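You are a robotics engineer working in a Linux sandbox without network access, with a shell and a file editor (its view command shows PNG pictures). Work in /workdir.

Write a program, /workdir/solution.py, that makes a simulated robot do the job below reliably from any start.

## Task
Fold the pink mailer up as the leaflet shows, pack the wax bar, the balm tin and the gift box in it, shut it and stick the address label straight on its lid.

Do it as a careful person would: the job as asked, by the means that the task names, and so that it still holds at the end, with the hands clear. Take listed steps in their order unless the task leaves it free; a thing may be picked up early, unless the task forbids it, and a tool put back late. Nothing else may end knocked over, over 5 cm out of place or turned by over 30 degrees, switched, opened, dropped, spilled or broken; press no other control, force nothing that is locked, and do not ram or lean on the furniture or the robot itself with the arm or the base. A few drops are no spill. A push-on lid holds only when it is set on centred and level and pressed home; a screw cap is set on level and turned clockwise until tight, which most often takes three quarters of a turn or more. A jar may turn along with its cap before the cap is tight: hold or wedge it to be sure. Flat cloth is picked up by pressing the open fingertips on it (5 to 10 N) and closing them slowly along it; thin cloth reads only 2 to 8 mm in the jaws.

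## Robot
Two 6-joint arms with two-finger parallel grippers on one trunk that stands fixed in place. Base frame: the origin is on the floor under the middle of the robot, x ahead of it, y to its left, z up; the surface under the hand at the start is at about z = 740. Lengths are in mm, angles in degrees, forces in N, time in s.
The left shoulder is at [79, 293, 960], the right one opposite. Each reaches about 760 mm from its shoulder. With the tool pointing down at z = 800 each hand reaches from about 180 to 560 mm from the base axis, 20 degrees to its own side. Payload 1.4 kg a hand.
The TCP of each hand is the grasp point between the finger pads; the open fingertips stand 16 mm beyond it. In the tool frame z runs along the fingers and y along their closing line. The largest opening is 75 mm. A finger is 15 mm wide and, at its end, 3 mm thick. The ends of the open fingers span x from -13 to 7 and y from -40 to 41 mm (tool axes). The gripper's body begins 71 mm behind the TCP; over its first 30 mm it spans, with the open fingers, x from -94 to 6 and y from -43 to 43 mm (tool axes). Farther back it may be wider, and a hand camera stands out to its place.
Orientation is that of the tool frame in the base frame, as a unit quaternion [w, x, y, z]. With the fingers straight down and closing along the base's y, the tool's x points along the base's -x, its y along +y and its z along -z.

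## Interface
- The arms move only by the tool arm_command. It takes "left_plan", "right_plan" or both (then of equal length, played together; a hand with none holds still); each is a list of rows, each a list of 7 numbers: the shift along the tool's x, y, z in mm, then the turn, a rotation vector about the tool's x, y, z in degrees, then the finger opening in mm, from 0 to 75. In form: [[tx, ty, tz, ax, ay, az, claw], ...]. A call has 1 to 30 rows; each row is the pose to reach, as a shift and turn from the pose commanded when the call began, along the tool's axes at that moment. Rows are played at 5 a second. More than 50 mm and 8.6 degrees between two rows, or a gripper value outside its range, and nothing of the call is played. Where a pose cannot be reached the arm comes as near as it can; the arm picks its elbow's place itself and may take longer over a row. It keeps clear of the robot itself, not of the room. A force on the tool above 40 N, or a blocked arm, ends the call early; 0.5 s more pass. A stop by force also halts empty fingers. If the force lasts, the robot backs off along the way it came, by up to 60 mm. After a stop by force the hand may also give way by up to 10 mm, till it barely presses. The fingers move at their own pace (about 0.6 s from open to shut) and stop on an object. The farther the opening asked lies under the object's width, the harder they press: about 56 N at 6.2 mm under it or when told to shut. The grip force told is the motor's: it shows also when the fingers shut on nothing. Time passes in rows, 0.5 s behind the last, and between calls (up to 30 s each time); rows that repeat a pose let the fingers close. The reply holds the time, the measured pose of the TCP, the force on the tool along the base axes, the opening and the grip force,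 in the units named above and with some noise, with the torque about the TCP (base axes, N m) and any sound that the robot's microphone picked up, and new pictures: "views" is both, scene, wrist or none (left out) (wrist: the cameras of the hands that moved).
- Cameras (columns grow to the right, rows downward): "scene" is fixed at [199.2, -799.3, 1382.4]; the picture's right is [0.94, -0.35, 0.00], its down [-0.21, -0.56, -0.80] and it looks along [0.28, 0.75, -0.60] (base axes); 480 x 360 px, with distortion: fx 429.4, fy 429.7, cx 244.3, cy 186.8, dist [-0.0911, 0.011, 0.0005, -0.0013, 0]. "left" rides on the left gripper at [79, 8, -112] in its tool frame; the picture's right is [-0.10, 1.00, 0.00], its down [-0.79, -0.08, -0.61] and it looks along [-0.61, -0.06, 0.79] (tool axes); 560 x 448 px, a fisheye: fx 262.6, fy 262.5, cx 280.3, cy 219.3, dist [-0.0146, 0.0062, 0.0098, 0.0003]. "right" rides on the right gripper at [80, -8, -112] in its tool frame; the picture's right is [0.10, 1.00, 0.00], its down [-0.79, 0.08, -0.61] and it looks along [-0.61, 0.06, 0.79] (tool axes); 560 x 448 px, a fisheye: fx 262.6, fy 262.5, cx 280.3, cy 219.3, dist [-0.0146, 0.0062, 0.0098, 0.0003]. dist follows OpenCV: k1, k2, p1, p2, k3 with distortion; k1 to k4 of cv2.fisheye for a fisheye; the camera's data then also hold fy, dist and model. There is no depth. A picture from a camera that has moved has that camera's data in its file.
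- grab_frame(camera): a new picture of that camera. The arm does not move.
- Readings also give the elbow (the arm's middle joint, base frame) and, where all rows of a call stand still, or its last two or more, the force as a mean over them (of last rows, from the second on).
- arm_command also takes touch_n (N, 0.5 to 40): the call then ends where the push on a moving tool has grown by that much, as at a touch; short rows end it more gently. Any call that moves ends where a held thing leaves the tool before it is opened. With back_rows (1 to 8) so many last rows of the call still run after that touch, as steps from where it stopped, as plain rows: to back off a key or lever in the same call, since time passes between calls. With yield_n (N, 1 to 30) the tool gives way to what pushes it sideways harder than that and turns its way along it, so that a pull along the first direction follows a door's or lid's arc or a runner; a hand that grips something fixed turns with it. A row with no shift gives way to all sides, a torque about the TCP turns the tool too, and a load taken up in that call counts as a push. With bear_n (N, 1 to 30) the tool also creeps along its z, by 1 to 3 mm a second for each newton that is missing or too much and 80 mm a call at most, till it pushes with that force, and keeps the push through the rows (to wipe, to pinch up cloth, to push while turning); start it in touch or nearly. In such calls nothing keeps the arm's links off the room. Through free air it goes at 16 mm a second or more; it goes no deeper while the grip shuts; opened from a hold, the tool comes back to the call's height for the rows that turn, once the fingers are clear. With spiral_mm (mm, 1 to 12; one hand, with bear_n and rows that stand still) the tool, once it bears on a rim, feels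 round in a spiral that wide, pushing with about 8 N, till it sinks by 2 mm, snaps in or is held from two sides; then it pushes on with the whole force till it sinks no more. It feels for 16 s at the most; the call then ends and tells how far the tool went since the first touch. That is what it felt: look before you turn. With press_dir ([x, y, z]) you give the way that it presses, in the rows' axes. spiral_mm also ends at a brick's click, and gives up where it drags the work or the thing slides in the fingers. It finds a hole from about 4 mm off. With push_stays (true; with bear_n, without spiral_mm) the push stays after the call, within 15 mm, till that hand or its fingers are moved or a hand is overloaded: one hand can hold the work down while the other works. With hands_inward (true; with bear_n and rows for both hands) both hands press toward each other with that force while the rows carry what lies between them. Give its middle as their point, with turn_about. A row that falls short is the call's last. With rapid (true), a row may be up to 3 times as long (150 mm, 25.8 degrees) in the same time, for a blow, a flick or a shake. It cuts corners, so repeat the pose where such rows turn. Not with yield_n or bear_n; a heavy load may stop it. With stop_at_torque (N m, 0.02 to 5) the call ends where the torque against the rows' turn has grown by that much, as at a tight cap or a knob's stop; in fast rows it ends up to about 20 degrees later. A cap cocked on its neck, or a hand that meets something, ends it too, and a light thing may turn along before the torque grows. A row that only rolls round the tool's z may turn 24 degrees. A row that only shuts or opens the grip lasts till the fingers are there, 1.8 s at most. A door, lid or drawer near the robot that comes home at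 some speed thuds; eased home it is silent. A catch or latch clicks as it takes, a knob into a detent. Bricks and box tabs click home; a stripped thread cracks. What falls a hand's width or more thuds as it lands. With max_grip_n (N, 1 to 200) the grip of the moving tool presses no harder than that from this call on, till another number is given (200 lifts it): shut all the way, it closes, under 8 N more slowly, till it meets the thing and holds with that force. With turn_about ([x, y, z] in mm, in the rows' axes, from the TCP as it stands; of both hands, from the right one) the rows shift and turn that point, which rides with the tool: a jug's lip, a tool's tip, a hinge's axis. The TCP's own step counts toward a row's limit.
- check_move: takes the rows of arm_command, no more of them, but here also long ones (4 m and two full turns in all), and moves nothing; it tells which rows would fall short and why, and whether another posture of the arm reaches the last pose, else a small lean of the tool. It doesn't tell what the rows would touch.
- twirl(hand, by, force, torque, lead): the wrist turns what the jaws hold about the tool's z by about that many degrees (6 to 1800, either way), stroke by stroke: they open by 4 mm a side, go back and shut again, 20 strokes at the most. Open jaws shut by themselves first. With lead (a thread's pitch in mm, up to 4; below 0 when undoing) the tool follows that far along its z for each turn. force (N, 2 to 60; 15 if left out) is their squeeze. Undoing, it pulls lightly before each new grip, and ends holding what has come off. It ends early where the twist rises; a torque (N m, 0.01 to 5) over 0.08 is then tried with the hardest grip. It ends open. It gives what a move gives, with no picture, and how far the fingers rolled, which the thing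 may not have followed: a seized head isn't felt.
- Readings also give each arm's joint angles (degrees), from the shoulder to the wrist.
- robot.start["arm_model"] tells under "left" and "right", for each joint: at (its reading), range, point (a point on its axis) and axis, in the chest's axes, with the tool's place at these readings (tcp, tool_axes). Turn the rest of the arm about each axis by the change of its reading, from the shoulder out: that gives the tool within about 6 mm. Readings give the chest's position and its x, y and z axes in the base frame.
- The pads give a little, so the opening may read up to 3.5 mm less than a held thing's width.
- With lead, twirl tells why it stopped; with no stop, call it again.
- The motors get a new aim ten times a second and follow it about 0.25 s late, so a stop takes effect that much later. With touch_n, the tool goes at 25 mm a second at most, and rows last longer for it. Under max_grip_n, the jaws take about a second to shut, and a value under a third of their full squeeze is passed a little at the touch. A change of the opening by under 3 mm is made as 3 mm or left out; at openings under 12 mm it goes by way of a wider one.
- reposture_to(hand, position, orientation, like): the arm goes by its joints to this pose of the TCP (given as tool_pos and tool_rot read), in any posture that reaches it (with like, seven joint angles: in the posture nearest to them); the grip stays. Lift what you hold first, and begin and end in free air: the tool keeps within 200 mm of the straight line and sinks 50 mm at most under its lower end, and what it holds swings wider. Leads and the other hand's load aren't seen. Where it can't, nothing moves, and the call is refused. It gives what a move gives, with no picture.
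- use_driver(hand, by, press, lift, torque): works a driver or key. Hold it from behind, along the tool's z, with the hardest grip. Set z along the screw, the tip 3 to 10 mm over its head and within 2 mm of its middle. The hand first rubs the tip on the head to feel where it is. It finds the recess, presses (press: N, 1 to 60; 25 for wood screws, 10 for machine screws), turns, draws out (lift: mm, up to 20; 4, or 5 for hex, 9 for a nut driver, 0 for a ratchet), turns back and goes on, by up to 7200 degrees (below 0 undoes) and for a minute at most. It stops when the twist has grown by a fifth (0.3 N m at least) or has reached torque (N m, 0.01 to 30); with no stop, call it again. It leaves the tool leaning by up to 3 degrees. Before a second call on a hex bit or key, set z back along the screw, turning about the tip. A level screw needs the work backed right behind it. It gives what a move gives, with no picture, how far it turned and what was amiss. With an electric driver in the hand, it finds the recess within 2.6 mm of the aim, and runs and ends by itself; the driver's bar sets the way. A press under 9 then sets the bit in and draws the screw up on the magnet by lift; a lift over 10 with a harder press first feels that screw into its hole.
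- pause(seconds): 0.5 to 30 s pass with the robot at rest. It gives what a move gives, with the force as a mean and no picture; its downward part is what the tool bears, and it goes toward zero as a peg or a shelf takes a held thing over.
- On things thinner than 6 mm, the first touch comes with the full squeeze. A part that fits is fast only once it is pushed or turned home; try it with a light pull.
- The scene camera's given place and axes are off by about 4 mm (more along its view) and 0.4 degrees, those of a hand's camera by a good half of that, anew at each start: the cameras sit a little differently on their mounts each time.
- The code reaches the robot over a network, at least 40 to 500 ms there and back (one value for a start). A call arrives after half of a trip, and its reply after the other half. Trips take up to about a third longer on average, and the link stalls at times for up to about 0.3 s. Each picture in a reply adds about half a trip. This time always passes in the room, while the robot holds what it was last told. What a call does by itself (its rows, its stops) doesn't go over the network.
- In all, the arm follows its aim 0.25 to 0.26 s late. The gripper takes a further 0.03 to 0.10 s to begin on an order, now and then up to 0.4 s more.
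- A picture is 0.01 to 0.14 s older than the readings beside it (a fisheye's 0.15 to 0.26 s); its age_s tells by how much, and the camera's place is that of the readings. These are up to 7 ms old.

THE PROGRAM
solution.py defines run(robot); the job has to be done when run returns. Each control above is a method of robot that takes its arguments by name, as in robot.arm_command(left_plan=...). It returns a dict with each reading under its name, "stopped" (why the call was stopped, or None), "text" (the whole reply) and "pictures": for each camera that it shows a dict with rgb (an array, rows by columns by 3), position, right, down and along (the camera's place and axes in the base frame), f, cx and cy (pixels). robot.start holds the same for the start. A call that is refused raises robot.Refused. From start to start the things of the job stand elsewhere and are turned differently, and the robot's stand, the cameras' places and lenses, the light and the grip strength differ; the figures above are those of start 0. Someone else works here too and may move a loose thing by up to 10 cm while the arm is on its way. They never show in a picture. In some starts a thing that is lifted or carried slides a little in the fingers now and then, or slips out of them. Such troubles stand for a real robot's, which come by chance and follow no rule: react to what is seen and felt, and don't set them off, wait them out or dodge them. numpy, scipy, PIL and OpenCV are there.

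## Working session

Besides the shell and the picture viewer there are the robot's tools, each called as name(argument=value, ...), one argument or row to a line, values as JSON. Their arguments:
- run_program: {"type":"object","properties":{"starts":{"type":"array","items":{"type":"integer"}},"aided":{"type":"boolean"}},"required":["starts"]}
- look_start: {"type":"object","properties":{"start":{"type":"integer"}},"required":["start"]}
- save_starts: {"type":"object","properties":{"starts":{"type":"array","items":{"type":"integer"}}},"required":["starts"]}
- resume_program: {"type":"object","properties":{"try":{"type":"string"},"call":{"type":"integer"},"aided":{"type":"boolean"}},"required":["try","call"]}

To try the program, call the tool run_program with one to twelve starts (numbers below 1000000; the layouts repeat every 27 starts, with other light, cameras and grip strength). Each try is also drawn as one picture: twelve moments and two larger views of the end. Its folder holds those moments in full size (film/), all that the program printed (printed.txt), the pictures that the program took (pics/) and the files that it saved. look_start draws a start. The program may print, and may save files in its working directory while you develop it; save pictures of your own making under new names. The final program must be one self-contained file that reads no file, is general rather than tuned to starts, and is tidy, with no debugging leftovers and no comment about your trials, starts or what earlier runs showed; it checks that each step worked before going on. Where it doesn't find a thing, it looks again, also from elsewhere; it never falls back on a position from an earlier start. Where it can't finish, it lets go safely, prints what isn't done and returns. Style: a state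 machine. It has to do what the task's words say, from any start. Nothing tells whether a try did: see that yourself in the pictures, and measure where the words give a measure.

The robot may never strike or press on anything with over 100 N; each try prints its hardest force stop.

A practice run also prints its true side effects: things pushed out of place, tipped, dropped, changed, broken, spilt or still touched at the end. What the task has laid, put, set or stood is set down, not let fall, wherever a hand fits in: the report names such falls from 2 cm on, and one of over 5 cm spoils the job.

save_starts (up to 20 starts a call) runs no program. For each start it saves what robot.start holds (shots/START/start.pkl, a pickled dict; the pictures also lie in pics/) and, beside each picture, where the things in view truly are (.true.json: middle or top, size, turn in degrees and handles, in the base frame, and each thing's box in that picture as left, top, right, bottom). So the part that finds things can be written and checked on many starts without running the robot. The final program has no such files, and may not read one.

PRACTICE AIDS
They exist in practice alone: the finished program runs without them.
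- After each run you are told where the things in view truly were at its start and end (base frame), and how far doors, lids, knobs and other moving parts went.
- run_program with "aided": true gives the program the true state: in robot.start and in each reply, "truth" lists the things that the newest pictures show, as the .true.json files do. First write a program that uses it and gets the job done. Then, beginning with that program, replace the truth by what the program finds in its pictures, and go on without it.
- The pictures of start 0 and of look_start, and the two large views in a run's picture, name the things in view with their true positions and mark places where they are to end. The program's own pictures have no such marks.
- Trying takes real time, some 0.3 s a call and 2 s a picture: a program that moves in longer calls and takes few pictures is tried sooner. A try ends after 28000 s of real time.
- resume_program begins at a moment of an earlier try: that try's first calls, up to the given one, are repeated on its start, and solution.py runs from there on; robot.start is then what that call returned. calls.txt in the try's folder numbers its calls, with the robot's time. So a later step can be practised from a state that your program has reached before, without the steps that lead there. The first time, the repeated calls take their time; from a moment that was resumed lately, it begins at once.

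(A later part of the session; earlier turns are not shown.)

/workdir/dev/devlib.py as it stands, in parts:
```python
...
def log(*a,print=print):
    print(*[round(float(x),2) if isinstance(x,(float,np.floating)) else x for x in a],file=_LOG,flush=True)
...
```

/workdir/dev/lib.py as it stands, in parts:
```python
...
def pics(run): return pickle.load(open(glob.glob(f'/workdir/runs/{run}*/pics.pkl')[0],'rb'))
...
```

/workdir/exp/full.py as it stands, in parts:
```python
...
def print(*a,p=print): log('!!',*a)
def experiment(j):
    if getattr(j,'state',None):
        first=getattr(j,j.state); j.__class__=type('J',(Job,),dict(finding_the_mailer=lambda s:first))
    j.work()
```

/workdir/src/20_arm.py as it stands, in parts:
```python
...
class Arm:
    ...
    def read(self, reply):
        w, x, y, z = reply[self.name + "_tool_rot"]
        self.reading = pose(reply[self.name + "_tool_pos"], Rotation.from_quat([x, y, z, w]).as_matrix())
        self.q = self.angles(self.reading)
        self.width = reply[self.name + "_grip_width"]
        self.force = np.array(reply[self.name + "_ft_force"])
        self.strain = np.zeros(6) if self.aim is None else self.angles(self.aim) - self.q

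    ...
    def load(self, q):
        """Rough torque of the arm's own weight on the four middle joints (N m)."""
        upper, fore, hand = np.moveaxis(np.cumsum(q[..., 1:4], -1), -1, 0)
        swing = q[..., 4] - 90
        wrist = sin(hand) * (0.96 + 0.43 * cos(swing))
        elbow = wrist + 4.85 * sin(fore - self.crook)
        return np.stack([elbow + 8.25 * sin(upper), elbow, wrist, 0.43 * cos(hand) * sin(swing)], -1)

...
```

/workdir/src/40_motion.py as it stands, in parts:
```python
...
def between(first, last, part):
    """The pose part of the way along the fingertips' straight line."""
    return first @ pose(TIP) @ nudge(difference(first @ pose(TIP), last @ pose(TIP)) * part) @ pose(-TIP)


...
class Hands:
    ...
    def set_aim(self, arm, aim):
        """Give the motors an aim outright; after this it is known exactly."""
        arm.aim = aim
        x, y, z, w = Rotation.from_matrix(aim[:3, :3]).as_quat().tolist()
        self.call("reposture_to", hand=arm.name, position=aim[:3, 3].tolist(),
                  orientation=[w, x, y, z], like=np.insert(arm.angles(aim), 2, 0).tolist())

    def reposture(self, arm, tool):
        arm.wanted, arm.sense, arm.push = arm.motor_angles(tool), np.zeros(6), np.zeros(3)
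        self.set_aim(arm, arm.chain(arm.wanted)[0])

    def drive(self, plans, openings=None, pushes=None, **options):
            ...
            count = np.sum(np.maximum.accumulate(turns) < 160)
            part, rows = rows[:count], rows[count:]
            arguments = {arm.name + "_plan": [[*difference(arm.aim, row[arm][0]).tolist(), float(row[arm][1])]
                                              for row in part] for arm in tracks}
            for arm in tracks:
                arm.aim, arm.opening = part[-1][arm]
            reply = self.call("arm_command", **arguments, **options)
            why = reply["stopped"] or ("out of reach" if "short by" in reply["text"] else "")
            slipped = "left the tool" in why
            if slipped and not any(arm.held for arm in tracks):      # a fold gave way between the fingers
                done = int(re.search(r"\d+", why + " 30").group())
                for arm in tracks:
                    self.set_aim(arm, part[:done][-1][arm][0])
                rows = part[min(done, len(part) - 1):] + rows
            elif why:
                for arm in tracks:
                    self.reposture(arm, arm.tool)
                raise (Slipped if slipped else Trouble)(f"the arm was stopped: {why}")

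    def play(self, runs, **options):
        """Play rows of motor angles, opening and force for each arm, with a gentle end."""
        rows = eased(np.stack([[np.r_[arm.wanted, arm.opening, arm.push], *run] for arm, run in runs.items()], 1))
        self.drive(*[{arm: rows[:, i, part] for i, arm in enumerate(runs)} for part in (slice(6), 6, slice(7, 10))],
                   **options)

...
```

```bash
cd /workdir && cat dev/devlib.py | head -120; cut -c1-230 runs/054_start0/log.txt | head -45
```

```text
# ---- development only
import pickle, base64, zlib, time, traceback, json
np.set_printoptions(precision=1,suppress=True,linewidth=220)
_LOG=open('log.txt','w')
def log(*a,print=print):
    print(*[round(float(x),2) if isinstance(x,(float,np.floating)) else x for x in a],file=_LOG,flush=True)
NAMES={'front wall':'front','back wall':'back','lid':'lid','tuck flap':'tuck'}
for _s in('left','right'):
    for _a,_b in(('front ear',)*2,('back ear',)*2,('lid wing','wing'),('outer wall','outer'),('wall top','top'),('inner wall','inner')): NAMES[f'{_s} {_a}']=f'{_s} {_b}'
class Rec:
    def __init__(s,robot,n=0):
        s.r=robot; s.start=robot.start; s.Refused=robot.Refused; s.n=n; s.truth={}; s.ang={}; s.job=None; s.fresh=[]; s.take(robot.start); s.pics=[]
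    def take(s,r):
        s.fresh=[]
        for t in r.get('truth',[]):
            s.truth[t['name']]=t; k=NAMES.get(t['name'][12:])
            if k: s.ang[k]=t['now']; s.fresh.append(k)
        for w in('front','back'):
            for k in [k for k in s.fresh if k.endswith(w+' ear')][:1]:
                if w not in s.fresh:
                    a=np.array(s.truth['pink mailer '+k]['axis'])*(1 if k[0]=='l' else -1); s.ang[w]=float(atan2(abs(a[2]),np.sign(a[0])*np.hypot(a[0],a[1]))); s.fresh.append(w); s.truth.pop(f'pink mailer {w} wall',0)
    def __getattr__(s,n):
        def f(**kw):
            try: r=getattr(s.r,n)(**kw)
            finally: s.n+=1
            s.take(r)
            for l in r['text'].split('\n'):
                if l and not l.startswith(('clock','left_','right_','chest','taken')) and 'joints allow' not in l: log('  !',s.n,l)
            for c,p in r['pictures'].items():
                j=s.job
                s.pics.append(dict(n=s.n,cam=c,pic=p,truth=dict(s.truth),ang=dict(s.ang),fresh=s.fresh,state=j and dumps(state_of(j))))
            return r
        return f
def state_of(j):
    d={k:v for k,v in j.__dict__.items() if k not in('robot','left','right','arms','reply','interrupted')}
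    d['_arms']=[dict(a.__dict__) for a in j.arms]; return d
def mark(j,name):
    open(f'state_{name}.pkl','wb').write(dumps((j.robot.n,state_of(j),j.robot.truth,j.robot.ang))); log('== mark',name,j.robot.n,'t',j.reply.get('clock'))
def short(k): return ''.join(w[0].upper() for w in k.split()) if ' ' in k else k
def show(j,tag='',pic=None):
    r=j.robot
    for c in (pic or '').split(): r.grab_frame(camera=c)
    m=r.truth.get('pink mailer',{}); B=inverse(j.box)
    log(f'[{r.n}]',tag,m.get('centre'),m.get('yaw',-90)+90,m.get('tilt'),' '.join(f'{short(k)}={r.ang[k]:.0f}' for k in PANELS if k in r.fresh and abs(r.ang[k])>.5),
        '|',*[x for a in j.arms if moved(a) for x in (a.name[0],apply(B@a.tool,TIP),apply(B@a.tool,TIP)-apply(B@a.goal,TIP),'F',B[:3,:3]@a.force,f'w{a.width}')])
def run(robot):
    t0=time.time()
    if RESUME:
        n,st,truth,ang=loads(zlib.decompress(base64.b64decode(RESUME))); rec=Rec(robot,n); rec.truth={**truth,**rec.truth}; rec.ang={**ang,**rec.ang}
        j=Job.__new__(Job); j.arms=[Arm.__new__(Arm),Arm.__new__(Arm)]; j.left,j.right=j.arms
        for a,d in zip(j.arms,st.pop('_arms')): a.__dict__.update(d)
        j.__dict__.update(st); j.robot=rec; j.reply=robot.start
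    else:
        rec=Rec(robot); j=Job(rec)
    rec.job=j
    try: experiment(j)
    except Exception: log("".join([l for l in traceback.format_exc().splitlines(True) if "~~" not in l and "^^" not in l][-5:])); print("CRASH")
    mark(j,'end'); log('real',time.time()-t0,'cpu',time.process_time(),'pics',len(rec.pics))
    pickle.dump(rec.pics,open('pics.pkl','wb'))
_LAST={}; DRY=0
def moved(a):
    p=np.r_[apply(a.tool,TIP),a.aim[:3,3],a.width]; m=np.abs(p-_LAST.get(a.name,0)).max()>1.5
    if m: _LAST[a.name]=p
    return m
class Aided:
    """truth in place of the tracker"""
    verbose=1; clicks=0
    def roomiest(j,arm,way,*ch,**kw):
        try: b=super().roomiest(arm,way,*ch,**kw)
        except Trouble:
            for c in list(itertools.product(*ch))[:2]: log('   ',c,why(j,arm,way(*c)))
            raise
        w=why(j,arm,way(*b)); nm=way.__qualname__.split('.')[1]
        if (w and w[0][0]<6) or (nm!='reach' and b!=tuple(c[0] for c in ch)): log('   ',nm,b,w)
        return b
    def observe(j,*arms,tag=''):
        r=j.robot; seen={}
        for a in arms:
            j.look(a); seen.update({k:t for n,t in r.truth.items() for k in [NAMES.get(n[12:])] if k in r.fresh})
        if not arms: seen={k:t for n,t in r.truth.items() for k in [NAMES.get(n[12:])] if k in r.fresh}
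        j.angles.update({k:t['now'] for k,t in seen.items()})
        j.angles.update({k:r.ang[k] for k in('front','back')})
        for k,t in seen.items():
            par=PANELS[k][0]
            if par not in seen and par[-5:]=='outer' and len(seen)>2:
                B=true_box({n:u for n,u in seen.items() if not(n.startswith(par[:-5]) and n[-3:] in('top','ner'))},j.angles); q=apply(inverse(B),t['pivot'])
                j.angles[par]=r.ang[par]=atan2(q[2]-1.5,abs(q[1])-93.3); log('  (derived',par,j.angles[par])
        if not hasattr(j,'gauge'): j.gauge=j.box0@inverse(true_box({NAMES[n[12:]]:t for n,t in j.true0.items() if n[12:] in NAMES},{}))
        if len(seen)>2: j.box=j.gauge@true_box(seen,j.angles)
        log(f'[{r.n}] seen',tag,j.box[:2,3],heading(j.box),' '.join(f'{short(k)}={j.angles[k]:.0f}' for k in PANELS if (k in seen or k in('front','back')) and abs(j.angles[k])>.5))
    def true_at(j,name):
        t=j.robot.truth[name]; return j.gauge@on_table(*t['centre'][:2],t['yaw'],t['foot_top_z'][0])
    def show_wares(j):
        for w in WARES: a=inverse(j.box)@j.true_at(w.name); log('    ',w.name,a[:3,3],heading(a),j.robot.truth[w.name]['tilt'])
    def note(j,tag=''):
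        tag=I(tag) if isinstance(tag,tuple) and not isinstance(tag[0],str) else tag
        r=j.robot; B=inverse(j.box); last=_LAST.setdefault('ang',{}); ch=[k for k in PANELS if k in r.fresh and abs(r.ang[k]-last.get(k,0))>1]; last.update({k:r.ang[k] for k in ch})
        m=r.truth.get('pink mailer',{}); m=(m.get('centre'),m.get('yaw',-90)+90,m.get('tilt'))
        log(f'[{r.n}]',tag,*(m if m!=_LAST.get('m') else ()),' '.join(f'{short(k)}={r.ang[k]:.0f}' for k in ch),'|',
            *[x for a in j.arms if moved(a) for x in (a.name[0],I(apply(B@a.tool,TIP)),I(apply(B@a.tool,TIP)-apply(B@a.goal,TIP)),'F'+I(B[:3,:3]@a.force),f'w{a.width:.0f}')]); _LAST['m']=m
def I(v): return '('+','.join(str(int(round(x))) for x in v)+')'
def true_box(seen,angles):
    P=panel_poses(pose(),angles); a=[];b=[]
    for k,t in seen.items():
        _,p,ax,o=PANELS[k]; p=p.copy()
        if 'ear' in k: p[0]=89*np.sign(o[0,0])
        if 'wing' in k: p[0]=175
        a.append(apply(P[k],p)[:2]); b.append(t['pivot'][:2])
    a,b=np.array(a)@[1,1j],np.array(b)@[1,1j]; w=np.sum((b-b.mean())*np.conj(a-a.mean())); w/=abs(w); c=b.mean()-w*a.mean()
    return on_table(c.real,c.imag,np.angle(w,deg=True))
def why(j,arm,stops):
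    an=dict(j.angles); op=arm.opening; o=j.other(arm); out=[]
    for i,s in enumerate(stops):
        an.update(s.angles); op=op if s.opening is None else s.opening; S=arm_solids(arm,s.tool,op); M=mailer_solids(j.box,an); F={k:S.pop(k) for k in list(S) if k[:3] in('tip','fin')}
        q=arm.motor_angles(s.tool); e=np.r_[np.minimum(q-arm.limits[:,0],arm.limits[:,1]-q),q[2]-arm.crook-14]
        g1=gap({**S,**F},{**{'o '+k:v for k,v in arm_solids(o,o.goal,o.opening).items()},**PLATFORM}); g2=gap(S,{**M,**TABLE,**j.things}); g3=gap(F,{**{k:v for k,v in M.items() if k not in s.angles and apply(v[1],v[0].middle)[2]>745},**j.things})
        out+=[(round(3*(e.min()-3)),'joint',int(e.argmin()),i),(round(g1[0]-8),*g1[1:],i),(round(g2[0]),*g2[1:],i),(round(g3[0]+6),*g3[1:],i)]
    seen={}
    for x in sorted(out,key=lambda x:x[0]): seen.setdefault(x[1:3],x)
    return [x for x in seen.values() if x[0]<12][:3]
blank [374. -92. 740.] 18.0 0.94
calibrated 18 0.92 [353.6 -96.6 740. ] 17.13 [1.3 2.  0.  0.  0.  0.2]
== mark finding_the_other_things 44 t 69.7
    at wax  (177,303,4) 0.88 0.68
    at balm (86,309,4) 0.86 1.0
    at gift (264,298,4) 0.95 0.73
    at label (-29,-326,75) 0 1.0
== mark placing_the_blank 48 t 81.4
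[52] seen (353,-96,17) [-0.2  1.1  0.2] sh0.99 
[55] dragged [424.0, -86.0, 742.0] 5.0 0  | l (0,140,4) (-3,0,-1) F(-4,0,4) w0 r (0,-141,4) (7,0,-1) F(-3,0,5) w0
[61] seen (415,-85,5) [-0.8  1.  -0.1] sh0.99 
[65] seen (416,-85,5) [-0.1  0.8 -0. ] sh0.99 
[68] dragged [444.0, -83.0, 742.0] 2.0 0  | r (0,-140,4) (6,1,-1) F(-1,-1,4) w0
[74] seen (435,-83,1) [-1.   0.8 -0.1] sh0.99 
== mark raising_the_front_wall 74 t 145.8
[79] seen (436,-82,1) [ 0.1  1.5 -0.2] sh1.00 
[82] edge [444.0, -83.0, 741.0] 2.0 0  | l (41,56,5) (-2,-4,-3) F(3,-1,24) w56 r (-93,-60,4) (-1,-5,1) F(-6,0,-1) w60
[83] under [446.0, -84.0, 741.0] 3.0 0  | r (-97,-51,21) (-3,-5,-1) F(-9,-3,3) w60
[84] over [447.0, -84.0, 741.0] 4.0 0  | r (3,-60,28) (12,-11,-5) F(-2,-1,1) w20
[85] insisted  |
[87] front up  | r (-63,-49,91) (0,0,-1) F(-1,0,0) w20
[90] seen (440,-83,3) [0.5 2.  0.1] sh0.99 
!! Trouble while raising the front wall: the front stands at 1 degrees.
[92] seen (440,-82,4) [0.6 2.6 0.2] sh0.99 
== mark raising_the_front_wall 92 t 186.5
[95] edge  | r (-94,-59,5) (-2,-4,1) F(-6,1,-2) w61
[96] under [449.0, -85.0, 742.0] 5.0 0 front=9 | r (-94,-51,22) (1,-5,0) F(-7,-1,-2) w61
[97] over [452.0, -86.0, 741.0] 7.0 0 front=139 LFE=-8 RFE=-8 | l (42,55,4) (-1,-3,-3) F(1,0,24) w56 r (-6,-48,39) (2,1,7) F(-5,-1,8) w20
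[100] insisted front=142 LFE=-15 RFE=-15 | r (-5,-49,37) (3,1,5) F(-5,1,9) w20
[102] front up front=83 LFE=-1 RFE=-1 | r (-63,-50,91) (0,-1,0) F(0,-1,0) w20
[105] seen (445,-85,6) [1.  2.1 0.2] sh0.99 front=83/83
== mark folding_the_right_ears 105 t 222.2
[109] swept front=72 RFE=142 RT=1 | r (-33,-51,33) (-7,3,-2) F(2,0,-1) w24
[110] insisted  |
[112] right front ear RFE=82 | r (-38,-91,81) (0,0,-1) F(0,-1,-1) w40
[115] seen (445,-86,6) [ 0.4  0.7 -0. ] sh0.99 front=71/71 RFE=84/82
[118] edge  | r (70,-99,9) (-2,13,5) F(-3,-3,2) w60
[119] under  | r (71,-87,28) (-9,28,6) F(3,-1,-2) w60
[120] over  | r (74,-46,25) (-2,10,-2) F(-2,0,1) w20
[120] insisted  |
[122] right back ear  | r (61,-100,75) (0,1,0) F(3,1,-1) w30
[125] seen (445,-86,6) [ 0.7  0.8 -0. ] sh0.99 
!! Trouble while folding the right ears: the right back ear stands at 0 degrees.
[127] seen (445,-86,6) [ 0.6  0.5 -0.2] sh0.99 
== mark folding_the_right_ears 127 t 285.2
```

```bash
cd /workdir && cat src/20_arm.py; sed -n 1,98p src/10_geom.py | grep -A6 'def hand_pose'
```

```text
# ---------------------------------------------------------------- one arm

TIP = np.array([0.0, 0.0, 15.2])        # end of the shut fingers, tool frame
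DOWN = pose(axes=np.diag([-1.0, 1.0, -1.0]))


def hand_pose(point, yaw=0.0, pitch=0.0, lean=0.0, at=TIP):
    """Tool pose that puts the tool point `at` on `point`.

    At zero angles the fingers point down and the camera looks along +x.
    pitch swings the fingers ahead, lean swings them to the left.
    """
    return (pose(point) @ turn(Z, yaw) @ turn(X, lean) @ turn(Y, -pitch)
            @ DOWN @ pose(-np.asarray(at, float)))


class Arm:
    """Kinematics of an arm, and how its true pose differs from the read one."""

    JOINTS = [0, 1, 3, 4, 5, 6]
    STIFFNESS = np.radians([80, 80, 80, 10, 10, 10])         # N m for each degree
    PLAY = np.array([0.19, 0.08, 0.02, 0.1, 0.19, 0.2])      # lag behind the motor
    FLEX = np.array([0.06, 0.06, 0.06, 0.1, 0.1, 0.1])       # bend of a link for each degree of its motor
    # Errors: joint zeros, flex per N m, base shift and tilt, camera mount.
    ERROR_MEAN = np.r_[0, 0, 0, 1, 0, 0, 0.045, 0.04, 0.6, 0.55, 6, 0, -4, 0, -0.5, np.zeros(6)]
    ERROR_SPREAD = np.r_[1, 1, 1, 3, 3, 3, 0.04, 0.04, 0.3, 0.3, 12, 12, 8, 0.6, 0.6,
                         2.5, 2.5, 2.5, 0.25, 0.25, 0.25]

    def __init__(self, name, start):
        self.name = name
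        self.side = 1 if name == "left" else -1
        model = start["arm_model"][name]
        at = np.array(model["at"])[self.JOINTS]
        points = np.array(model["point"])[self.JOINTS] + start["chest position"]
        axes = np.array(model["axis"])[self.JOINTS]
        self.limits = np.array(model["range"])[self.JOINTS]
        self.base = np.r_[points[0, :2], points[1, 2]]
        wrist = points[4] + axes[4] * (axes[4] @ (points[3] - points[4]))
        self.lengths = np.linalg.norm(np.diff([self.base, *points[1:4], wrist], axis=0), axis=1)
        forearm = points[3] - points[2]
        self.crook = at[1] + at[2] - atan2(np.hypot(*forearm[:2]), forearm[2])
        self.to_tcp = np.array(model["tool_axes"]) @ (np.add(model["tcp"], start["chest position"]) - wrist)
        self.errors = self.ERROR_MEAN.copy()
        self.aim = None                  # the pose that the motors were last told
        self.read(start)
        self.aim = self.reading
        self.wanted = self.q.copy()      # the motor angles that this aim is meant to give
        self.sense = np.zeros(6)         # the way that each joint was last driven
        self.push = np.zeros(3)          # the force that the fingertips are to exert
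        self.held = {}                   # the solid that the hand carries, with its pose in the tool's frame
        self.holding = False             # whether the hand keeps the mailer in place
        self.lags = []                   # lags seen at the ends of free moves
        self.drag, self.sag = np.ones(6), np.zeros(6)
        self.opening = min(self.width, 75.0)
        self.mount = inverse(self.reading) @ View(start["pictures"][name]).pose

    def read(self, reply):
        w, x, y, z = reply[self.name + "_tool_rot"]
        self.reading = pose(reply[self.name + "_tool_pos"], Rotation.from_quat([x, y, z, w]).as_matrix())
        self.q = self.angles(self.reading)
        self.width = reply[self.name + "_grip_width"]
        self.force = np.array(reply[self.name + "_ft_force"])
        self.strain = np.zeros(6) if self.aim is None else self.angles(self.aim) - self.q

    def chain(self, q):
        """Tool pose, and the places of shoulder, elbow and the two wrist joints."""
        q = np.asarray(q, float)[..., None]
        yaw = -self.side * q[..., 0, :]
        ahead, left = cos(yaw) * X + sin(yaw) * Y, cos(yaw) * Y - sin(yaw) * X
        upper, fore, hand = np.moveaxis(np.cumsum(q[..., 1:4, :], -2), -2, 0)
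        links = [ahead] + [sin(a) * ahead + cos(a) * Z for a in (upper, fore - self.crook, hand)]
        places = self.base + np.cumsum([n * link for n, link in zip(self.lengths, links)], 0)
        back = cos(hand) * ahead - sin(hand) * Z
        swing, roll = self.side * (q[..., 4, :] - 90), -self.side * q[..., 5, :]
        z = cos(swing) * links[3] + sin(swing) * left
        across = cos(swing) * left - sin(swing) * links[3]
        tool = np.zeros(q.shape[:-2] + (4, 4))
        tool[..., :3, :3] = np.stack([cos(roll) * back + sin(roll) * across,
                                      cos(roll) * across - sin(roll) * back, z], -1)
        tool[..., :3, 3] = places[3] + tool[..., :3, :3] @ self.to_tcp
        tool[..., 3, 3] = 1
        return tool, places

    def angles(self, tool):
        """Joint angles of a tool pose; out of reach the elbow comes out straight."""
        x, z = tool[..., :3, 0], tool[..., :3, 2]
        wrist = tool[..., :3, 3] - tool[..., :3, :3] @ self.to_tcp - self.base
        yaw = atan2(wrist[..., 1], wrist[..., 0])

        def split(v):
            return cos(yaw) * v[..., 0] + sin(yaw) * v[..., 1], cos(yaw) * v[..., 1] - sin(yaw) * v[..., 0], v[..., 2]

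        z_ahead, z_left, z_up = split(z)
        x_ahead, x_left, x_up = split(x)
        hand = 180 - atan2(z_ahead, -z_up)
        swing = atan2(z_left, np.hypot(z_ahead, z_up))
        roll = atan2(cos(swing) * x_left - sin(swing) * (sin(hand) * x_ahead + cos(hand) * x_up),
                     cos(hand) * x_ahead - sin(hand) * x_up)
        offset, upper, fore, last = self.lengths
        out = split(wrist)[0] - offset - last * sin(hand)
        up = wrist[..., 2] - last * cos(hand)
        bend = np.degrees(np.arccos(np.clip((out**2 + up**2 - upper**2 - fore**2) / (2 * upper * fore), -1, 1)))
        shoulder = atan2(out, up) - atan2(fore * sin(bend), upper + fore * cos(bend))
        elbow = bend + self.crook
        return np.stack([-self.side * yaw, shoulder, elbow, hand - shoulder - elbow,
                         90 + self.side * swing, -self.side * roll], -1)

    def load(self, q):
        """Rough torque of the arm's own weight on the four middle joints (N m)."""
        upper, fore, hand = np.moveaxis(np.cumsum(q[..., 1:4], -1), -1, 0)
        swing = q[..., 4] - 90
        wrist = sin(hand) * (0.96 + 0.43 * cos(swing))
        elbow = wrist + 4.85 * sin(fore - self.crook)
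        return np.stack([elbow + 8.25 * sin(upper), elbow, wrist, 0.43 * cos(hand) * sin(swing)], -1)

    def friction(self, q):
        """How far (degrees) each joint usually lags behind its aim."""
        lag = np.zeros(q.shape) + [0.4, 0.1, 0.1, 0.55, 0.75, 0.6]
        lag[..., 1:5] += [0.135, 0.17, 0.3, 0.3] * np.abs(self.load(q))
        return lag

    def learn_friction(self, moved):
        """After a gentle stop in free air: fit each joint's lag as sense * drag + sag."""
        self.lags.append((self.sense * moved, 1.0 * moved, self.strain / self.friction(self.q)))
        for joint, rows in enumerate(np.transpose(self.lags, (2, 0, 1))):
            rows = np.vstack([rows, (1, 0, 1), (0, 1.5, 0)])
            self.drag[joint], self.sag[joint] = np.linalg.lstsq(rows[:, :2], rows[:, 2], rcond=None)[0]

    def levers(self, q):
        """Torque on each joint (N m) for each newton on the fingertips."""
        tips = self.chain(q[..., None, :] + np.vstack([np.zeros(6), np.eye(6) * 0.01]))[0] @ np.r_[TIP, 1]
        return np.degrees(tips[..., 1:, :3] - tips[..., :1, :3]) / 10

    def compliance(self):
        """How far (mm) the fingertips give for each newton."""
        levers = self.levers(self.q)
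        return np.radians(1000) * levers.T @ (levers * ((1 + self.FLEX) / self.STIFFNESS)[:, None])

    def true_pose(self, q, sense=0.0, errors=None):
        e = self.errors if errors is None else errors
        bent = q + e[:6] - self.PLAY * sense
        bent[..., 1:5] += e[6:10] * self.load(q)
        return pose(self.base) @ nudge(np.r_[e[10:15], 0]) @ pose(-self.base) @ self.chain(bent)[0]

    def motor_angles(self, tool):
        """Motor angles that bring the tool truly to a pose."""
        target = tool
        for _ in range(3):
            q = self.angles(target)
            target = self.chain(q)[0] @ inverse(self.true_pose(q)) @ tool
        return self.angles(target)

    def margin(self, tool):
        """How far (degrees) the joints stay from their ends at these poses."""
        q = self.motor_angles(np.asarray(tool))
        ends = np.minimum(q - self.limits[:, 0], self.limits[:, 1] - q).min(-1)
        return np.minimum(ends, q[..., 2] - self.crook - 14)

    @property
    def slack(self):
        return np.clip(self.strain / self.friction(self.q), -1, 1)

    @property
    def tool(self):
        """Where the tool truly is."""
        loaded = self.strain - self.slack * self.friction(self.q)
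        return self.true_pose(self.q - self.FLEX * loaded, self.slack)

    @property
    def goal(self):
        """Where the tool was last meant to be."""
        return self.true_pose(self.wanted)

    @property
    def true_mount(self):
        return pose(self.errors[15:18]) @ self.mount @ pose(axes=rotation(self.errors[18:]))

    def aims(self, q, pushes):
        """Motor aims for a run of wanted angles and forces; each joint is led by its friction."""
        q, pushes = np.vstack([self.wanted, q]), np.vstack([self.push, pushes])
        loaded = q + np.einsum("nji,ni->nj", self.levers(q), pushes) * (1 + self.FLEX) / self.STIFFNESS
        senses = []
        for change in np.diff(loaded, axis=0):
            self.sense = np.clip(self.sense + change / 0.1, -1, 1)
            senses.append(self.sense)
        self.wanted, self.push = q[-1], pushes[-1]
        lead = self.friction(q[1:]) * (self.drag * senses + self.sag) + self.PLAY * senses
        return self.chain(loaded[1:] + lead)[0]
```

```bash
cd /workdir && for s in 0 5 8 17; do echo "== $s"; grep -E '\] (edge|under|over|half up) ' runs/054_start$s/log.txt | sed -E 's/\.0//g' | cut -c1-190; done
```

```text
== 0
[82] edge [444, -83, 741] 2 0  | l (41,56,5) (-2,-4,-3) F(3,-1,24) w56 r (-93,-60,4) (-1,-5,1) F(-6,0,-1) w60
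[83] under [446, -84, 741] 3 0  | r (-97,-51,21) (-3,-5,-1) F(-9,-3,3) w60
[84] over [447, -84, 741] 4 0  | r (3,-60,28) (12,-11,-5) F(-2,-1,1) w20
[95] edge  | r (-94,-59,5) (-2,-4,1) F(-6,1,-2) w61
[96] under [449, -85, 742] 5 0 front=9 | r (-94,-51,22) (1,-5,0) F(-7,-1,-2) w61
[97] over [452, -86, 741] 7 0 front=139 LFE=-8 RFE=-8 | l (42,55,4) (-1,-3,-3) F(1,0,24) w56 r (-6,-48,39) (2,1,7) F(-5,-1,8) w20
[118] edge  | r (70,-99,9) (-2,13,5) F(-3,-3,2) w60
[119] under  | r (71,-87,28) (-9,28,6) F(3,-1,-2) w60
[120] over  | r (74,-46,25) (-2,10,-2) F(-2,0,1) w20
[130] edge  | r (71,-102,8) (-1,10,5) F(-2,-3,4) w60
[131] under  | r (73,-87,28) (-8,27,7) F(2,-1,-1) w60
[132] over  | r (72,-46,25) (-5,9,-3) F(-2,-1,2) w21
[142] edge  | r (70,-109,7) (-2,3,4) F(0,-4,6) w61
[143] under  | r (73,-87,28) (-8,28,6) F(1,0,-2) w60
[144] over  | r (71,-47,22) (-6,9,-6) F(-3,-1,1) w20
== 5
[78] edge [425, -107, 741] 0 0  | l (39,57,5) (-4,-4,-2) F(2,-2,23) w56 r (-94,-57,4) (-2,-2,1) F(-7,-1,0) w60
[79] under [427, -107, 742] 1 0 front=6 | r (-95,-52,22) (0,-5,0) F(-7,-1,-1) w60
[80] over [430, -109, 741] 3 0 front=139 LFE=-8 RFE=-8 | l (42,58,5) (-2,-3,-3) F(1,-2,23) w56 r (-4,-48,41) (5,1,9) F(-5,0,8) w19
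[101] edge  | r (72,-114,3) (0,-2,0) F(0,-5,5) w60
[102] under RBE=9 | r (79,-116,22) (-2,-2,0) F(1,-6,-1) w60
[103] over [430, -108, 741] 3 0 RBE=143 | r (80,-53,29) (4,3,1) F(-1,-1,2) w20
[139] edge [415, -114, 741] 2 0  | l (-12,198,4) (-2,0,1) F(0,3,2) w59
[140] under [413, -117, 741] 2 0 LO=3 LT=1 RBE=91 | l (-8,198,21) (-7,-3,-1) F(0,2,0) w59 r (63,-92,39) (-8,-4,-5) F(1,-1,6) w2
[141] half up [410, -120, 745] 5 2 LO=47 LT=6 LI=5 RBE=94 RO=2 | l (-3,133,104) (3,-2,5) F(1,1,-2) w50
[159] edge [408, -68, 742] -1 0 back=38 LFE=82 | r (-11,-205,4) (0,-7,1) F(0,-5,4) w60
[160] under [409, -58, 741] -1 0 LO=41 | l (62,96,39) (-2,9,0) F(0,1,4) w2 r (-5,-196,24) (-4,4,2) F(-1,-5,2) w60
[161] half up [398, -48, 758] -8 10 front=67 LBE=103 RBE=73 RO=20 RT=5 RI=4 | r (-7,-133,99) (-2,1,0) F(0,-3,-1) w49
== 8
[123] edge  | l (39,58,6) (-6,-1,-2) F(-2,2,26) w56 r (-93,-57,3) (-1,-2,0) F(-6,0,0) w61
[124] under [390, -17, 742] 5 0 front=7 | r (-95,-50,21) (0,-4,0) F(-6,1,-3) w61
[125] over [392, -18, 741] 5 0 front=140 LFE=-9 RFE=-9 | r (-8,-49,39) (1,1,7) F(-6,-3,8) w19
[148] edge  | r (70,-114,5) (-2,-2,2) F(-2,-6,0) w60
[149] under RBE=26 | r (76,-102,25) (-5,12,3) F(1,-3,-1) w60
[150] over RBE=144 | r (80,-52,29) (3,4,1) F(-1,-1,2) w22
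[186] edge  | l (-12,202,4) (-2,4,1) F(-1,4,3) w60
[187] under [375, -35, 741] 6 0 LO=4 LT=2 LI=2 RBE=93 | l (-4,191,26) (-3,-9,4) F(0,3,-2) w60 r (64,-93,39) (-8,-8,-5) F(1,-1,5) w2
[188] half up [370, -40, 749] 10 4 LO=38 LT=5 LI=4 RBE=98 RO=4 | l (-4,134,102) (2,0,3) F(0,1,-1) w51
[206] edge [391, 69, 742] -1 0 back=37 LFE=83 LBE=92 | l (64,97,39) (-2,10,0) F(-1,1,2) w2 r (-10,-190,6) (0,8,2) F(-1,-2,1) w60
[207] under [390, 70, 741] -1 0 RO=2 | r (-6,-191,24) (-5,9,2) F(1,-1,-1) w59
[208] half up [378, 81, 760] -9 12 front=68 LBE=106 LO=38 RBE=73 RO=14 RT=5 RI=4 | l (63,99,40) (-3,12,1) F(0,1,8) w2 r (-10,-133,98) (-4,1,-1) F(-2,-1,-2) w50
[219] edge [389, 79, 741] -2 0 RO=3 | l (66,88,39) (-2,19,0) F(0,2,4) w2 r (-12,-198,5) (-2,0,1) F(-2,-5,1) w62
[220] under [388, 82, 742] -3 0 RO=14 | r (-1,-184,31) (0,16,9) F(0,0,-2) w61
[221] half up [385, 83, 746] -5 3 LBE=97 RO=47 RT=4 RI=2 | r (-6,-133,101) (0,1,2) F(0,-2,-1) w50
== 17
[78] edge [409, 46, 741] 1 0  | l (42,56,7) (-2,-3,-1) F(1,1,24) w55 r (-92,-57,2) (0,-2,-1) F(-5,0,-2) w60
[79] under [410, 46, 741] 2 0 front=1 | r (-56,-40,56) (39,6,34) F(0,1,-1) w60
[80] over  | r (3,-59,26) (12,-10,-6) F(-2,-1,1) w19
[91] edge  | r (-94,-56,2) (-2,-1,-1) F(-5,0,0) w61
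[92] under [412, 45, 742] 4 0 front=10 | r (-91,-52,22) (3,-5,0) F(-6,-1,-2) w61
[93] over [414, 44, 741] 5 0 front=139 LFE=-8 RFE=-8 | l (42,57,7) (-1,-2,-1) F(-1,0,24) w56 r (-6,-49,40) (2,1,8) F(-6,-3,9) w19
```

```bash
cd /workdir && cat > dev/L.sh <<'E'
#!/bin/bash
# L.sh run from to [width]
sed -n "$2,$3p" /workdir/runs/$1*/log.txt | sed -E 's/\.0([], ])/\1/g; s/  +/ /g; s/, /,/g' | cut -c1-${4:-170}
E
chmod +x dev/L.sh; dev/L.sh 054_start5 33 92; echo; dev/L.sh 054_start8 88 123
```

```text
== mark lifting_the_back_wall 108 t 263.8
 take_ear (-5,) []
[111] gripped RBE=90 | r (84,-90,25) (-5,0,-5) F(-1,0,1) w2
[114] heaved [424,-108,741] 2 0 back=24 | l (39,58,104) (0,1,1) F(0,0,-1) w56 r (64,-92,35) (-9,-2,-6) F(2,0,7) w2
[117] seen (423,-107,2) [-0.6 1.5 -0.1] sh0.99 back=24/24 RBE=90/90
== mark folding_the_left_ears 117 t 287.2
[119] swept [423,-109,741] 3 0 front=67 LFE=140 | l (-36,43,42) (-2,-11,2) F(0,2,1) w24
[120] insisted |
[122] left front ear front=69 LFE=82 | l (-46,92,88) (0,-1,0) F(0,-1,-1) w40
[125] seen (423,-107,3) [0.4 1.5 0.1] sh0.99 LFE=86/82
[127] swept [423,-112,741] 2 0 LBE=130 RBE=91 | l (68,53,34) (3,0,-2) F(-2,4,1) w24 r (72,-93,35) (-9,-4,-6) F(2,-2,4) w2
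[128] insisted |
[130] left back ear LBE=75 | l (46,100,88) (-1,-1,0) F(2,-1,0) w40
[133] seen (423,-111,3) [-0.3 0.9 0.2] sh0.99 LFE=87/82 LBE=77
== mark raising_the_left_side 133 t 343.4
[134] heaved [415,-113,741] 1 0 back=40 RBE=90 | l (-25,154,175) (1,1,0) F(2,0,0) w75 r (54,-92,39) (-8,-2,-5) F(1,-1,8) w2
[136] seen (415,-112,2) [-0.2 0.5 0.1] sh0.99 back=39/40 LFE=87/82
[139] edge [415,-114,741] 2 0 | l (-12,198,4) (-2,0,1) F(0,3,2) w59
[140] under [413,-117,741] 2 0 LO=3 LT=1 RBE=91 | l (-8,198,21) (-7,-3,-1) F(0,2,0) w59 r (63,-92,39) (-8,-4,-5) F(1,-1,6) w2
[141] half up [410,-120,745] 5 2 LO=47 LT=6 LI=5 RBE=94 RO=2 | l (-3,133,104) (3,-2,5) F(1,1,-2) w50
[142] side up [409,-121,744] 5 2 LFE=89 LO=90 | l (-6,64,119) (0,0,0) F(-2,3,1) w58
[143] left outer [411,-120,741] 4 0 LT=1 LI=1 RBE=92 RO=1 | l (-5,208,116) (0,0,0) F(1,-1,-2) w61
[146] seen (410,-121,4) [-1. -1.2 0. ] sh0.99 LO=43 RBE=81/92
== mark changing_hands 146 t 381.1
 take_ear (30,) []
[149] gripped [411,-118,741] 4 0 LBE=90 LO=42 | l (62,92,39) (-1,2,-5) F(-2,1,1) w2
[150] carried [408,-68,741] 0 0 | l (58,91,39) (-4,0,0) F(-1,1,3) w2 r (62,-86,39) (-3,0,0) F(0,-1,10) w2
[156] seen (408,-66,0) [ 1. 1.6 -0.1] sh0.99 LFE=88/82 LBE=90/89 RBE=72
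== mark raising_the_right_side 156 t 405.1
[159] edge [408,-68,742] -1 0 back=38 LFE=82 | r (-11,-205,4) (0,-7,1) F(0,-5,4) w60
[160] under [409,-58,741] -1 0 LO=41 | l (62,96,39) (-2,9,0) F(0,1,4) w2 r (-5,-196,24) (-4,4,2) F(-1,-5,2) w60
[161] half up [398,-48,758] -8 10 front=67 LBE=103 RBE=73 RO=20 RT=5 RI=4 | r (-7,-133,99) (-2,1,0) F(0,-3,-1) w49
[162] side up [392,-34,764] -14 14 front=65 back=40 LBE=110 RO=53 RT=-1 RI=-1 | l (62,102,40) (-1,14,1) F(0,1,8) w2 r (-6,-65,117) (0,-2,-1) F(0,-3,2) w60
[163] right outer [408,-53,742] -2 0 front=69 back=38 LBE=91 RT=1 RI=1 | l (62,100,40) (-1,12,1) F(0,1,2) w2 r (-6,-208,117) (0,0,0) F(-1,1,1) w60
[166] seen (408,-51,-2) [ 0.1 2.4 -0.2] sh0.99 LFE=90/82 RO=22
== mark standing_the_walls_upright 166 t 437.6
[167] heaved [404,-49,741] 0 0 back=83 LBE=88 LO=40 | l (25,91,30) (-6,1,-6) F(-2,1,8) w2 r (-22,-165,174) (-1,1,-1) F(1,0,0) w75
[169] seen (404,-48,0) [0.3 0.5 0.2] sh0.96 back=83/83 LFE=83/82 LBE=81/88
[171] pushed [406,-50,741] 0 0 front=90 LFE=86 RO=22 | r (-59,-50,50) (1,0,2) F(-2,0,1) w0
[172] front front=84 LFE=82 | r (-85,-50,74) (-1,0,-2) F(-1,0,-1) w0
[178] light RFE=90 RBE=89 | r (4,-92,21) (-1,-2,-1) F(-1,-1,2) w3
[179] down [406,-49,741] -1 0 front=92 back=85 LFE=88 | r (4,-90,12) (0,0,0) F(0,1,17) w3
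[181] clamped | r (5,-90,11) (0,-1,-1) F(-2,1,8) w2
[182] carried [407,-14,742] -1 1 RBE=90 | l (30,84,30) (-3,-3,0) F(-3,-1,10) w2 r (0,-92,12) (-4,-2,1) F(-2,-1,14) w2
[188] seen (408,-13,0) [1.1 0.4 0.2] sh0.99 front=92/92 LFE=87 LO=39 RFE=86/90 RBE=74/90
== mark rolling_the_left_wall 188 t 491.3
[192] upright [408,-13,741] -1 0 LBE=90 LO=90 LT=7 LI=6 | l (29,90,119) (-2,-1,-1) F(-2,2,1) w10
 ! 193 stopped in row 24 (left hand): the held thing left the tool; the commanded pose is now the measured one
[195] rolled [409,-14,741] -1 0 front=91 LFE=90 LT=66 LI=101 RFE=91 | l (54,84,51) (23,-4,26) F(0,0,3) w15 r (6,-90,14) (-1,-2,3) F(-1,-2,6) w2
[196] pinched LI=114 | l (54,86,50) (23,-3,26) F(1,0,3) w9
[201] 12 [408,-13,741] -1 0 LT=70 LI=109 | l (37,83,21) (5,-6,3) F(3,0,15) w12
[204] 12 LI=107 |
[207] 16 | l (35,83,19) (3,-6,1) F(4,-2,19) w13
[210] 16 |
[213] 20 [408,-14,741] -1 0 LI=109 | l (33,81,18) (1,-8,0) F(5,-2,22) w12
[216] 20 LI=105 |
 ! 218 stops so far: 1,the hardest at 40 N
 ! 218 stopped in row 2 (left hand): the force on the tool passed its limit at 40 N (the readings are from after the stop); the commanded pose is now the measured one
 ! 219 stops so far: 1,the hardest at 40 N
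!! Trouble while rolling the left wall: the arm was stopped: stopped in row 2 (left hand): the force on the tool passed its limit at 40 N (the readings are from after the

[221] half up [385,83,746] -5 3 LBE=97 RO=47 RT=4 RI=2 | r (-6,-133,101) (0,1,2) F(0,-2,-1) w50
[222] side up [384,84,747] -5 3 RFE=91 RBE=90 RO=91 | r (-6,-64,118) (-1,-1,0) F(0,-4,0) w60
[223] right outer [388,80,742] -2 0 LBE=93 RT=1 | r (-6,-208,116) (-1,0,-1) F(-1,1,-2) w60
[226] seen (402,76,-3) [-0.2 1.7 -0.2] sh0.99 RO=43
== mark standing_the_walls_upright 226 t 564.9
[227] heaved [381,81,741] -1 0 back=86 LBE=88 | l (25,90,33) (-5,0,-1) F(-5,1,13) w2 r (-23,-154,174) (1,-2,-1) F(0,0,-2) w75
[229] seen (396,75,-1) [-0.3 -0.7 0.2] sh0.99 back=87/86 LBE=92/88 RO=24
[231] pushed [384,80,741] 0 0 front=90 LFE=85 RFE=82 RO=22 | l (37,90,33) (-2,0,-1) F(-3,1,10) w2 r (-58,-52,49) (2,-2,1) F(-2,-1,0) w0
[232] front [385,80,741] 0 0 front=86 LFE=83 | r (-84,-51,75) (0,-1,-1) F(1,0,-1) w0
[238] light RFE=90 RBE=89 RO=32 | r (3,-90,22) (-1,0,0) F(-2,-2,0) w2
[239] down front=92 back=88 LFE=88 | r (4,-89,10) (-1,1,-2) F(0,0,16) w3
[241] clamped | r (4,-90,9) (0,-1,0) F(1,-1,4) w2
[242] carried [396,-4,742] 1 0 | l (34,91,32) (-3,1,0) F(-3,2,11) w2 r (2,-88,10) (-2,2,1) F(-4,2,16) w2
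[248] seen (412,-10,1) [ 1.2 -0.5 0.3] sh1.00 front=92/92 LBE=86 RFE=91/90 RBE=79/90 RO=32/32
== mark rolling_the_left_wall 248 t 619.0
[252] upright [397,-4,742] 1 0 LBE=90 LO=90 LT=8 LI=6 RI=1 | l (30,89,120) (-1,-1,0) F(-2,2,0) w9
 ! 253 stopped in row 24 (left hand): the held thing left the tool; the commanded pose is now the measured one
[255] rolled [399,-6,741] 0 0 front=91 LFE=90 LT=66 LI=99 RFE=91 RBE=91 | l (56,83,52) (25,-6,28) F(1,1,4) w15 r (1,-88,13) (0,2,4) F(0,0,5) w2
[256] pinched LI=114 | l (56,85,52) (25,-3,27) F(2,1,4) w9
 ! 261 heard: click,click
[261] 12 [397,-5,741] 1 0 LT=88 LI=92 RFE=90 RBE=90 | l (40,86,23) (8,-3,5) F(3,2,16) w13
[270] seen (421,-9,3) [3.5 5.7 0.1] sh0.98 LFE=90/90 LO=90/90 LT=90/87 LI=90/93 RBE=84
== mark rolling_the_right_wall 270 t 667.6
 reach (0,0,0) [(4,'plate','feeder',8),(8,'tip 1','right inner',6),(10,'tip -1','right inner',5)]
[272] upright [403,-11,744] 2 2 back=87 tuck=-1 | l (9,82,46) (5,-7,4) F(0,1,10) w9 r (46,-69,172) (15,21,52) F(-1,-2,0) w10
[273] rolled [403,-11,744] 3 2 back=85 RBE=76 RO=33 | r (55,-69,70) (24,19,45) F(-3,2,0) w17
[274] pinched [404,-11,744] 3 2 | r (56,-69,70) (25,19,45) F(-3,2,-1) w0
[279] 12 [400,-12,741] 1 0 RFE=85 RBE=71 RO=23 | l (8,80,46) (4,-9,4) F(1,-1,11) w9 r (34,-85,20) (2,4,2) F(0,1,5) w13
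[282] 12 [399,-12,741] 1 0 RBE=69 RO=20 |
[285] 16 [398,-12,741] 0 0 RFE=84 RBE=65 RO=17 | r (32,-87,19) (0,2,1) F(2,2,7) w13
[288] 16 RFE=83 RBE=60 RO=13 | r (31,-89,18) (-1,0,0) F(2,0,7) w13
[291] 20 [397,-13,741] 0 0 back=86 RFE=81 RBE=53 RO=10 | r (31,-92,16) (-1,-3,-2) F(3,1,11) w13
[294] 20 RFE=78 RBE=46 RO=8 | r (30,-95,15) (-2,-6,-3) F(3,0,10) w13
[297] 24 [396,-12,741] 0 0 RBE=40 RO=5 | r (30,-99,12) (-2,-10,-6) F(3,0,13) w12
[300] 24 [396,-12,741] -1 0 RFE=81 RBE=37 |
!! Trouble while rolling the right wall: the tabs of the right wall do not click home.
```

View /workdir/start0/pics/000_scene.png

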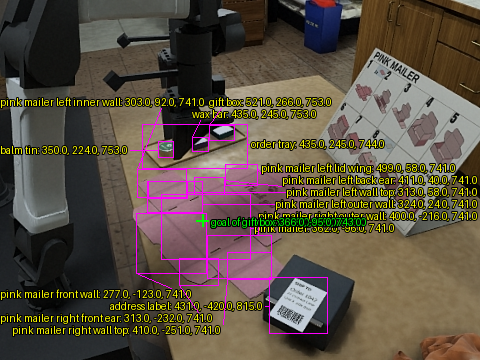

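```bash
cd /workdir && cat dev/ed.py && python3 - <<'E'
import sys; sys.path.insert(0,'dev')
from ed import *
between('40','''            slipped = "left the tool" in why''','''    def play(self''','''            slipped = "left the tool" in why
            for arm in self.arms:
                if why and arm not in tracks:       # a stop takes the aim from both arms
                    self.set_aim(arm, arm.aim)
            if slipped and not any(arm.held for arm in tracks):      # a fold gave way between the fingers
                done = int(re.search(r"\\d+", why + " 30").group())
                for arm in tracks:
                    self.set_aim(arm, part[:done][-1][arm][0])
                rows = part[min(done, len(part) - 1):] + rows
            elif why:
                for arm in tracks:
                    self.reposture(arm, arm.tool)
                raise (Slipped if slipped else Trouble)(f"the arm was stopped: {why}")

''')
E
sed -n 98,118p src/40_motion.py
cat > exp/base.py <<'E'
E
python3 - <<'E'
s=open('/workdir/exp/full.py').read()
open('/workdir/exp/base.py','w').write(s[:s.index('def experiment')])
E
cat dev/build.py; python3 - <<'E'
import pickle
p=pickle.load(open('/workdir/runs/054_start5/pics.pkl','rb'))
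for k,t in p[-1]['truth'].items():
    if 'left' in k and ('wall' in k): print(t)
E
```

```text
def sub(f,a,b,c=1):
    import glob
    f=glob.glob(f'/workdir/src/{f}*')[0] if '/' not in f else f
    s=open(f).read(); assert a in s,(f,a); open(f,'w').write(s.replace(a,b,c))
def between(f,a,b,new):
    import glob
    f=glob.glob(f'/workdir/src/{f}*')[0] if '/' not in f else f
    s=open(f).read(); i=s.index(a); k=s.index(b,i) if b else len(s); open(f,'w').write(s[:i]+new+s[k:])
            arguments = {arm.name + "_plan": [[*difference(arm.aim, row[arm][0]).tolist(), float(row[arm][1])]
                                              for row in part] for arm in tracks}
            for arm in tracks:
                arm.aim, arm.opening = part[-1][arm]
            reply = self.call("arm_command", **arguments, **options)
            why = reply["stopped"] or ("out of reach" if "short by" in reply["text"] else "")
            slipped = "left the tool" in why
            for arm in self.arms:
                if why and arm not in tracks:       # a stop takes the aim from both arms
                    self.set_aim(arm, arm.aim)
            if slipped and not any(arm.held for arm in tracks):      # a fold gave way between the fingers
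                done = int(re.search(r"\d+", why + " 30").group())
                for arm in tracks:
                    self.set_aim(arm, part[:done][-1][arm][0])
                rows = part[min(done, len(part) - 1):] + rows
            elif why:
                for arm in tracks:
                    self.reposture(arm, arm.tool)
                raise (Slipped if slipped else Trouble)(f"the arm was stopped: {why}")

    def play(self, runs, **options):
#!/usr/bin/env python3
# build.py experiment.py [run mark]
import sys,glob,base64,zlib,pickle
src=''.join(open(f).read() for f in sorted(glob.glob('/workdir/src/*.py')))
res=None
if len(sys.argv)>2:
    b=open(glob.glob(f'/workdir/runs/{sys.argv[2]}*/state_{sys.argv[3]}.pkl')[0],'rb').read(); res=base64.b64encode(zlib.compress(b)).decode(); import io; U=type('U',(pickle.Unpickler,),dict(persistent_load=lambda s,k:k)); print('resume at call',U(io.BytesIO(b)).load()[0])
open('/workdir/solution.py','w').write(src+open('/workdir/dev/pk.py').read()+open('/workdir/dev/devlib.py').read()+f'RESUME={res!r}\n'+open(sys.argv[1]).read())
compile(open('/workdir/solution.py').read(),'solution.py','exec')
{'name': 'pink mailer left inner wall', 'centre': [409.0, 92.0, 811.0], 'handles': [[408.0, 69.0, 820.0]], 'moves': 'turns', 'axis': [1.0, -0.01, 0.0], 'pivot': [409.0, 121.0, 799.0], 'now': 66.0, 'shut_open': [90.0, 0.0]}
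{'name': 'pink mailer left wall top', 'centre': [409.0, 121.0, 796.0], 'moves': 'turns', 'axis': [1.0, -0.01, 0.0], 'pivot': [409.0, 121.0, 792.0], 'now': 40.5, 'shut_open': [90.0, 0.0]}
{'name': 'pink mailer left outer wall', 'centre': [409.0, 101.0, 767.0], 'moves': 'turns', 'axis': [1.0, -0.01, 0.0], 'pivot': [408.0, 80.0, 741.0], 'now': 51.0, 'shut_open': [90.0, 0.0]}
```

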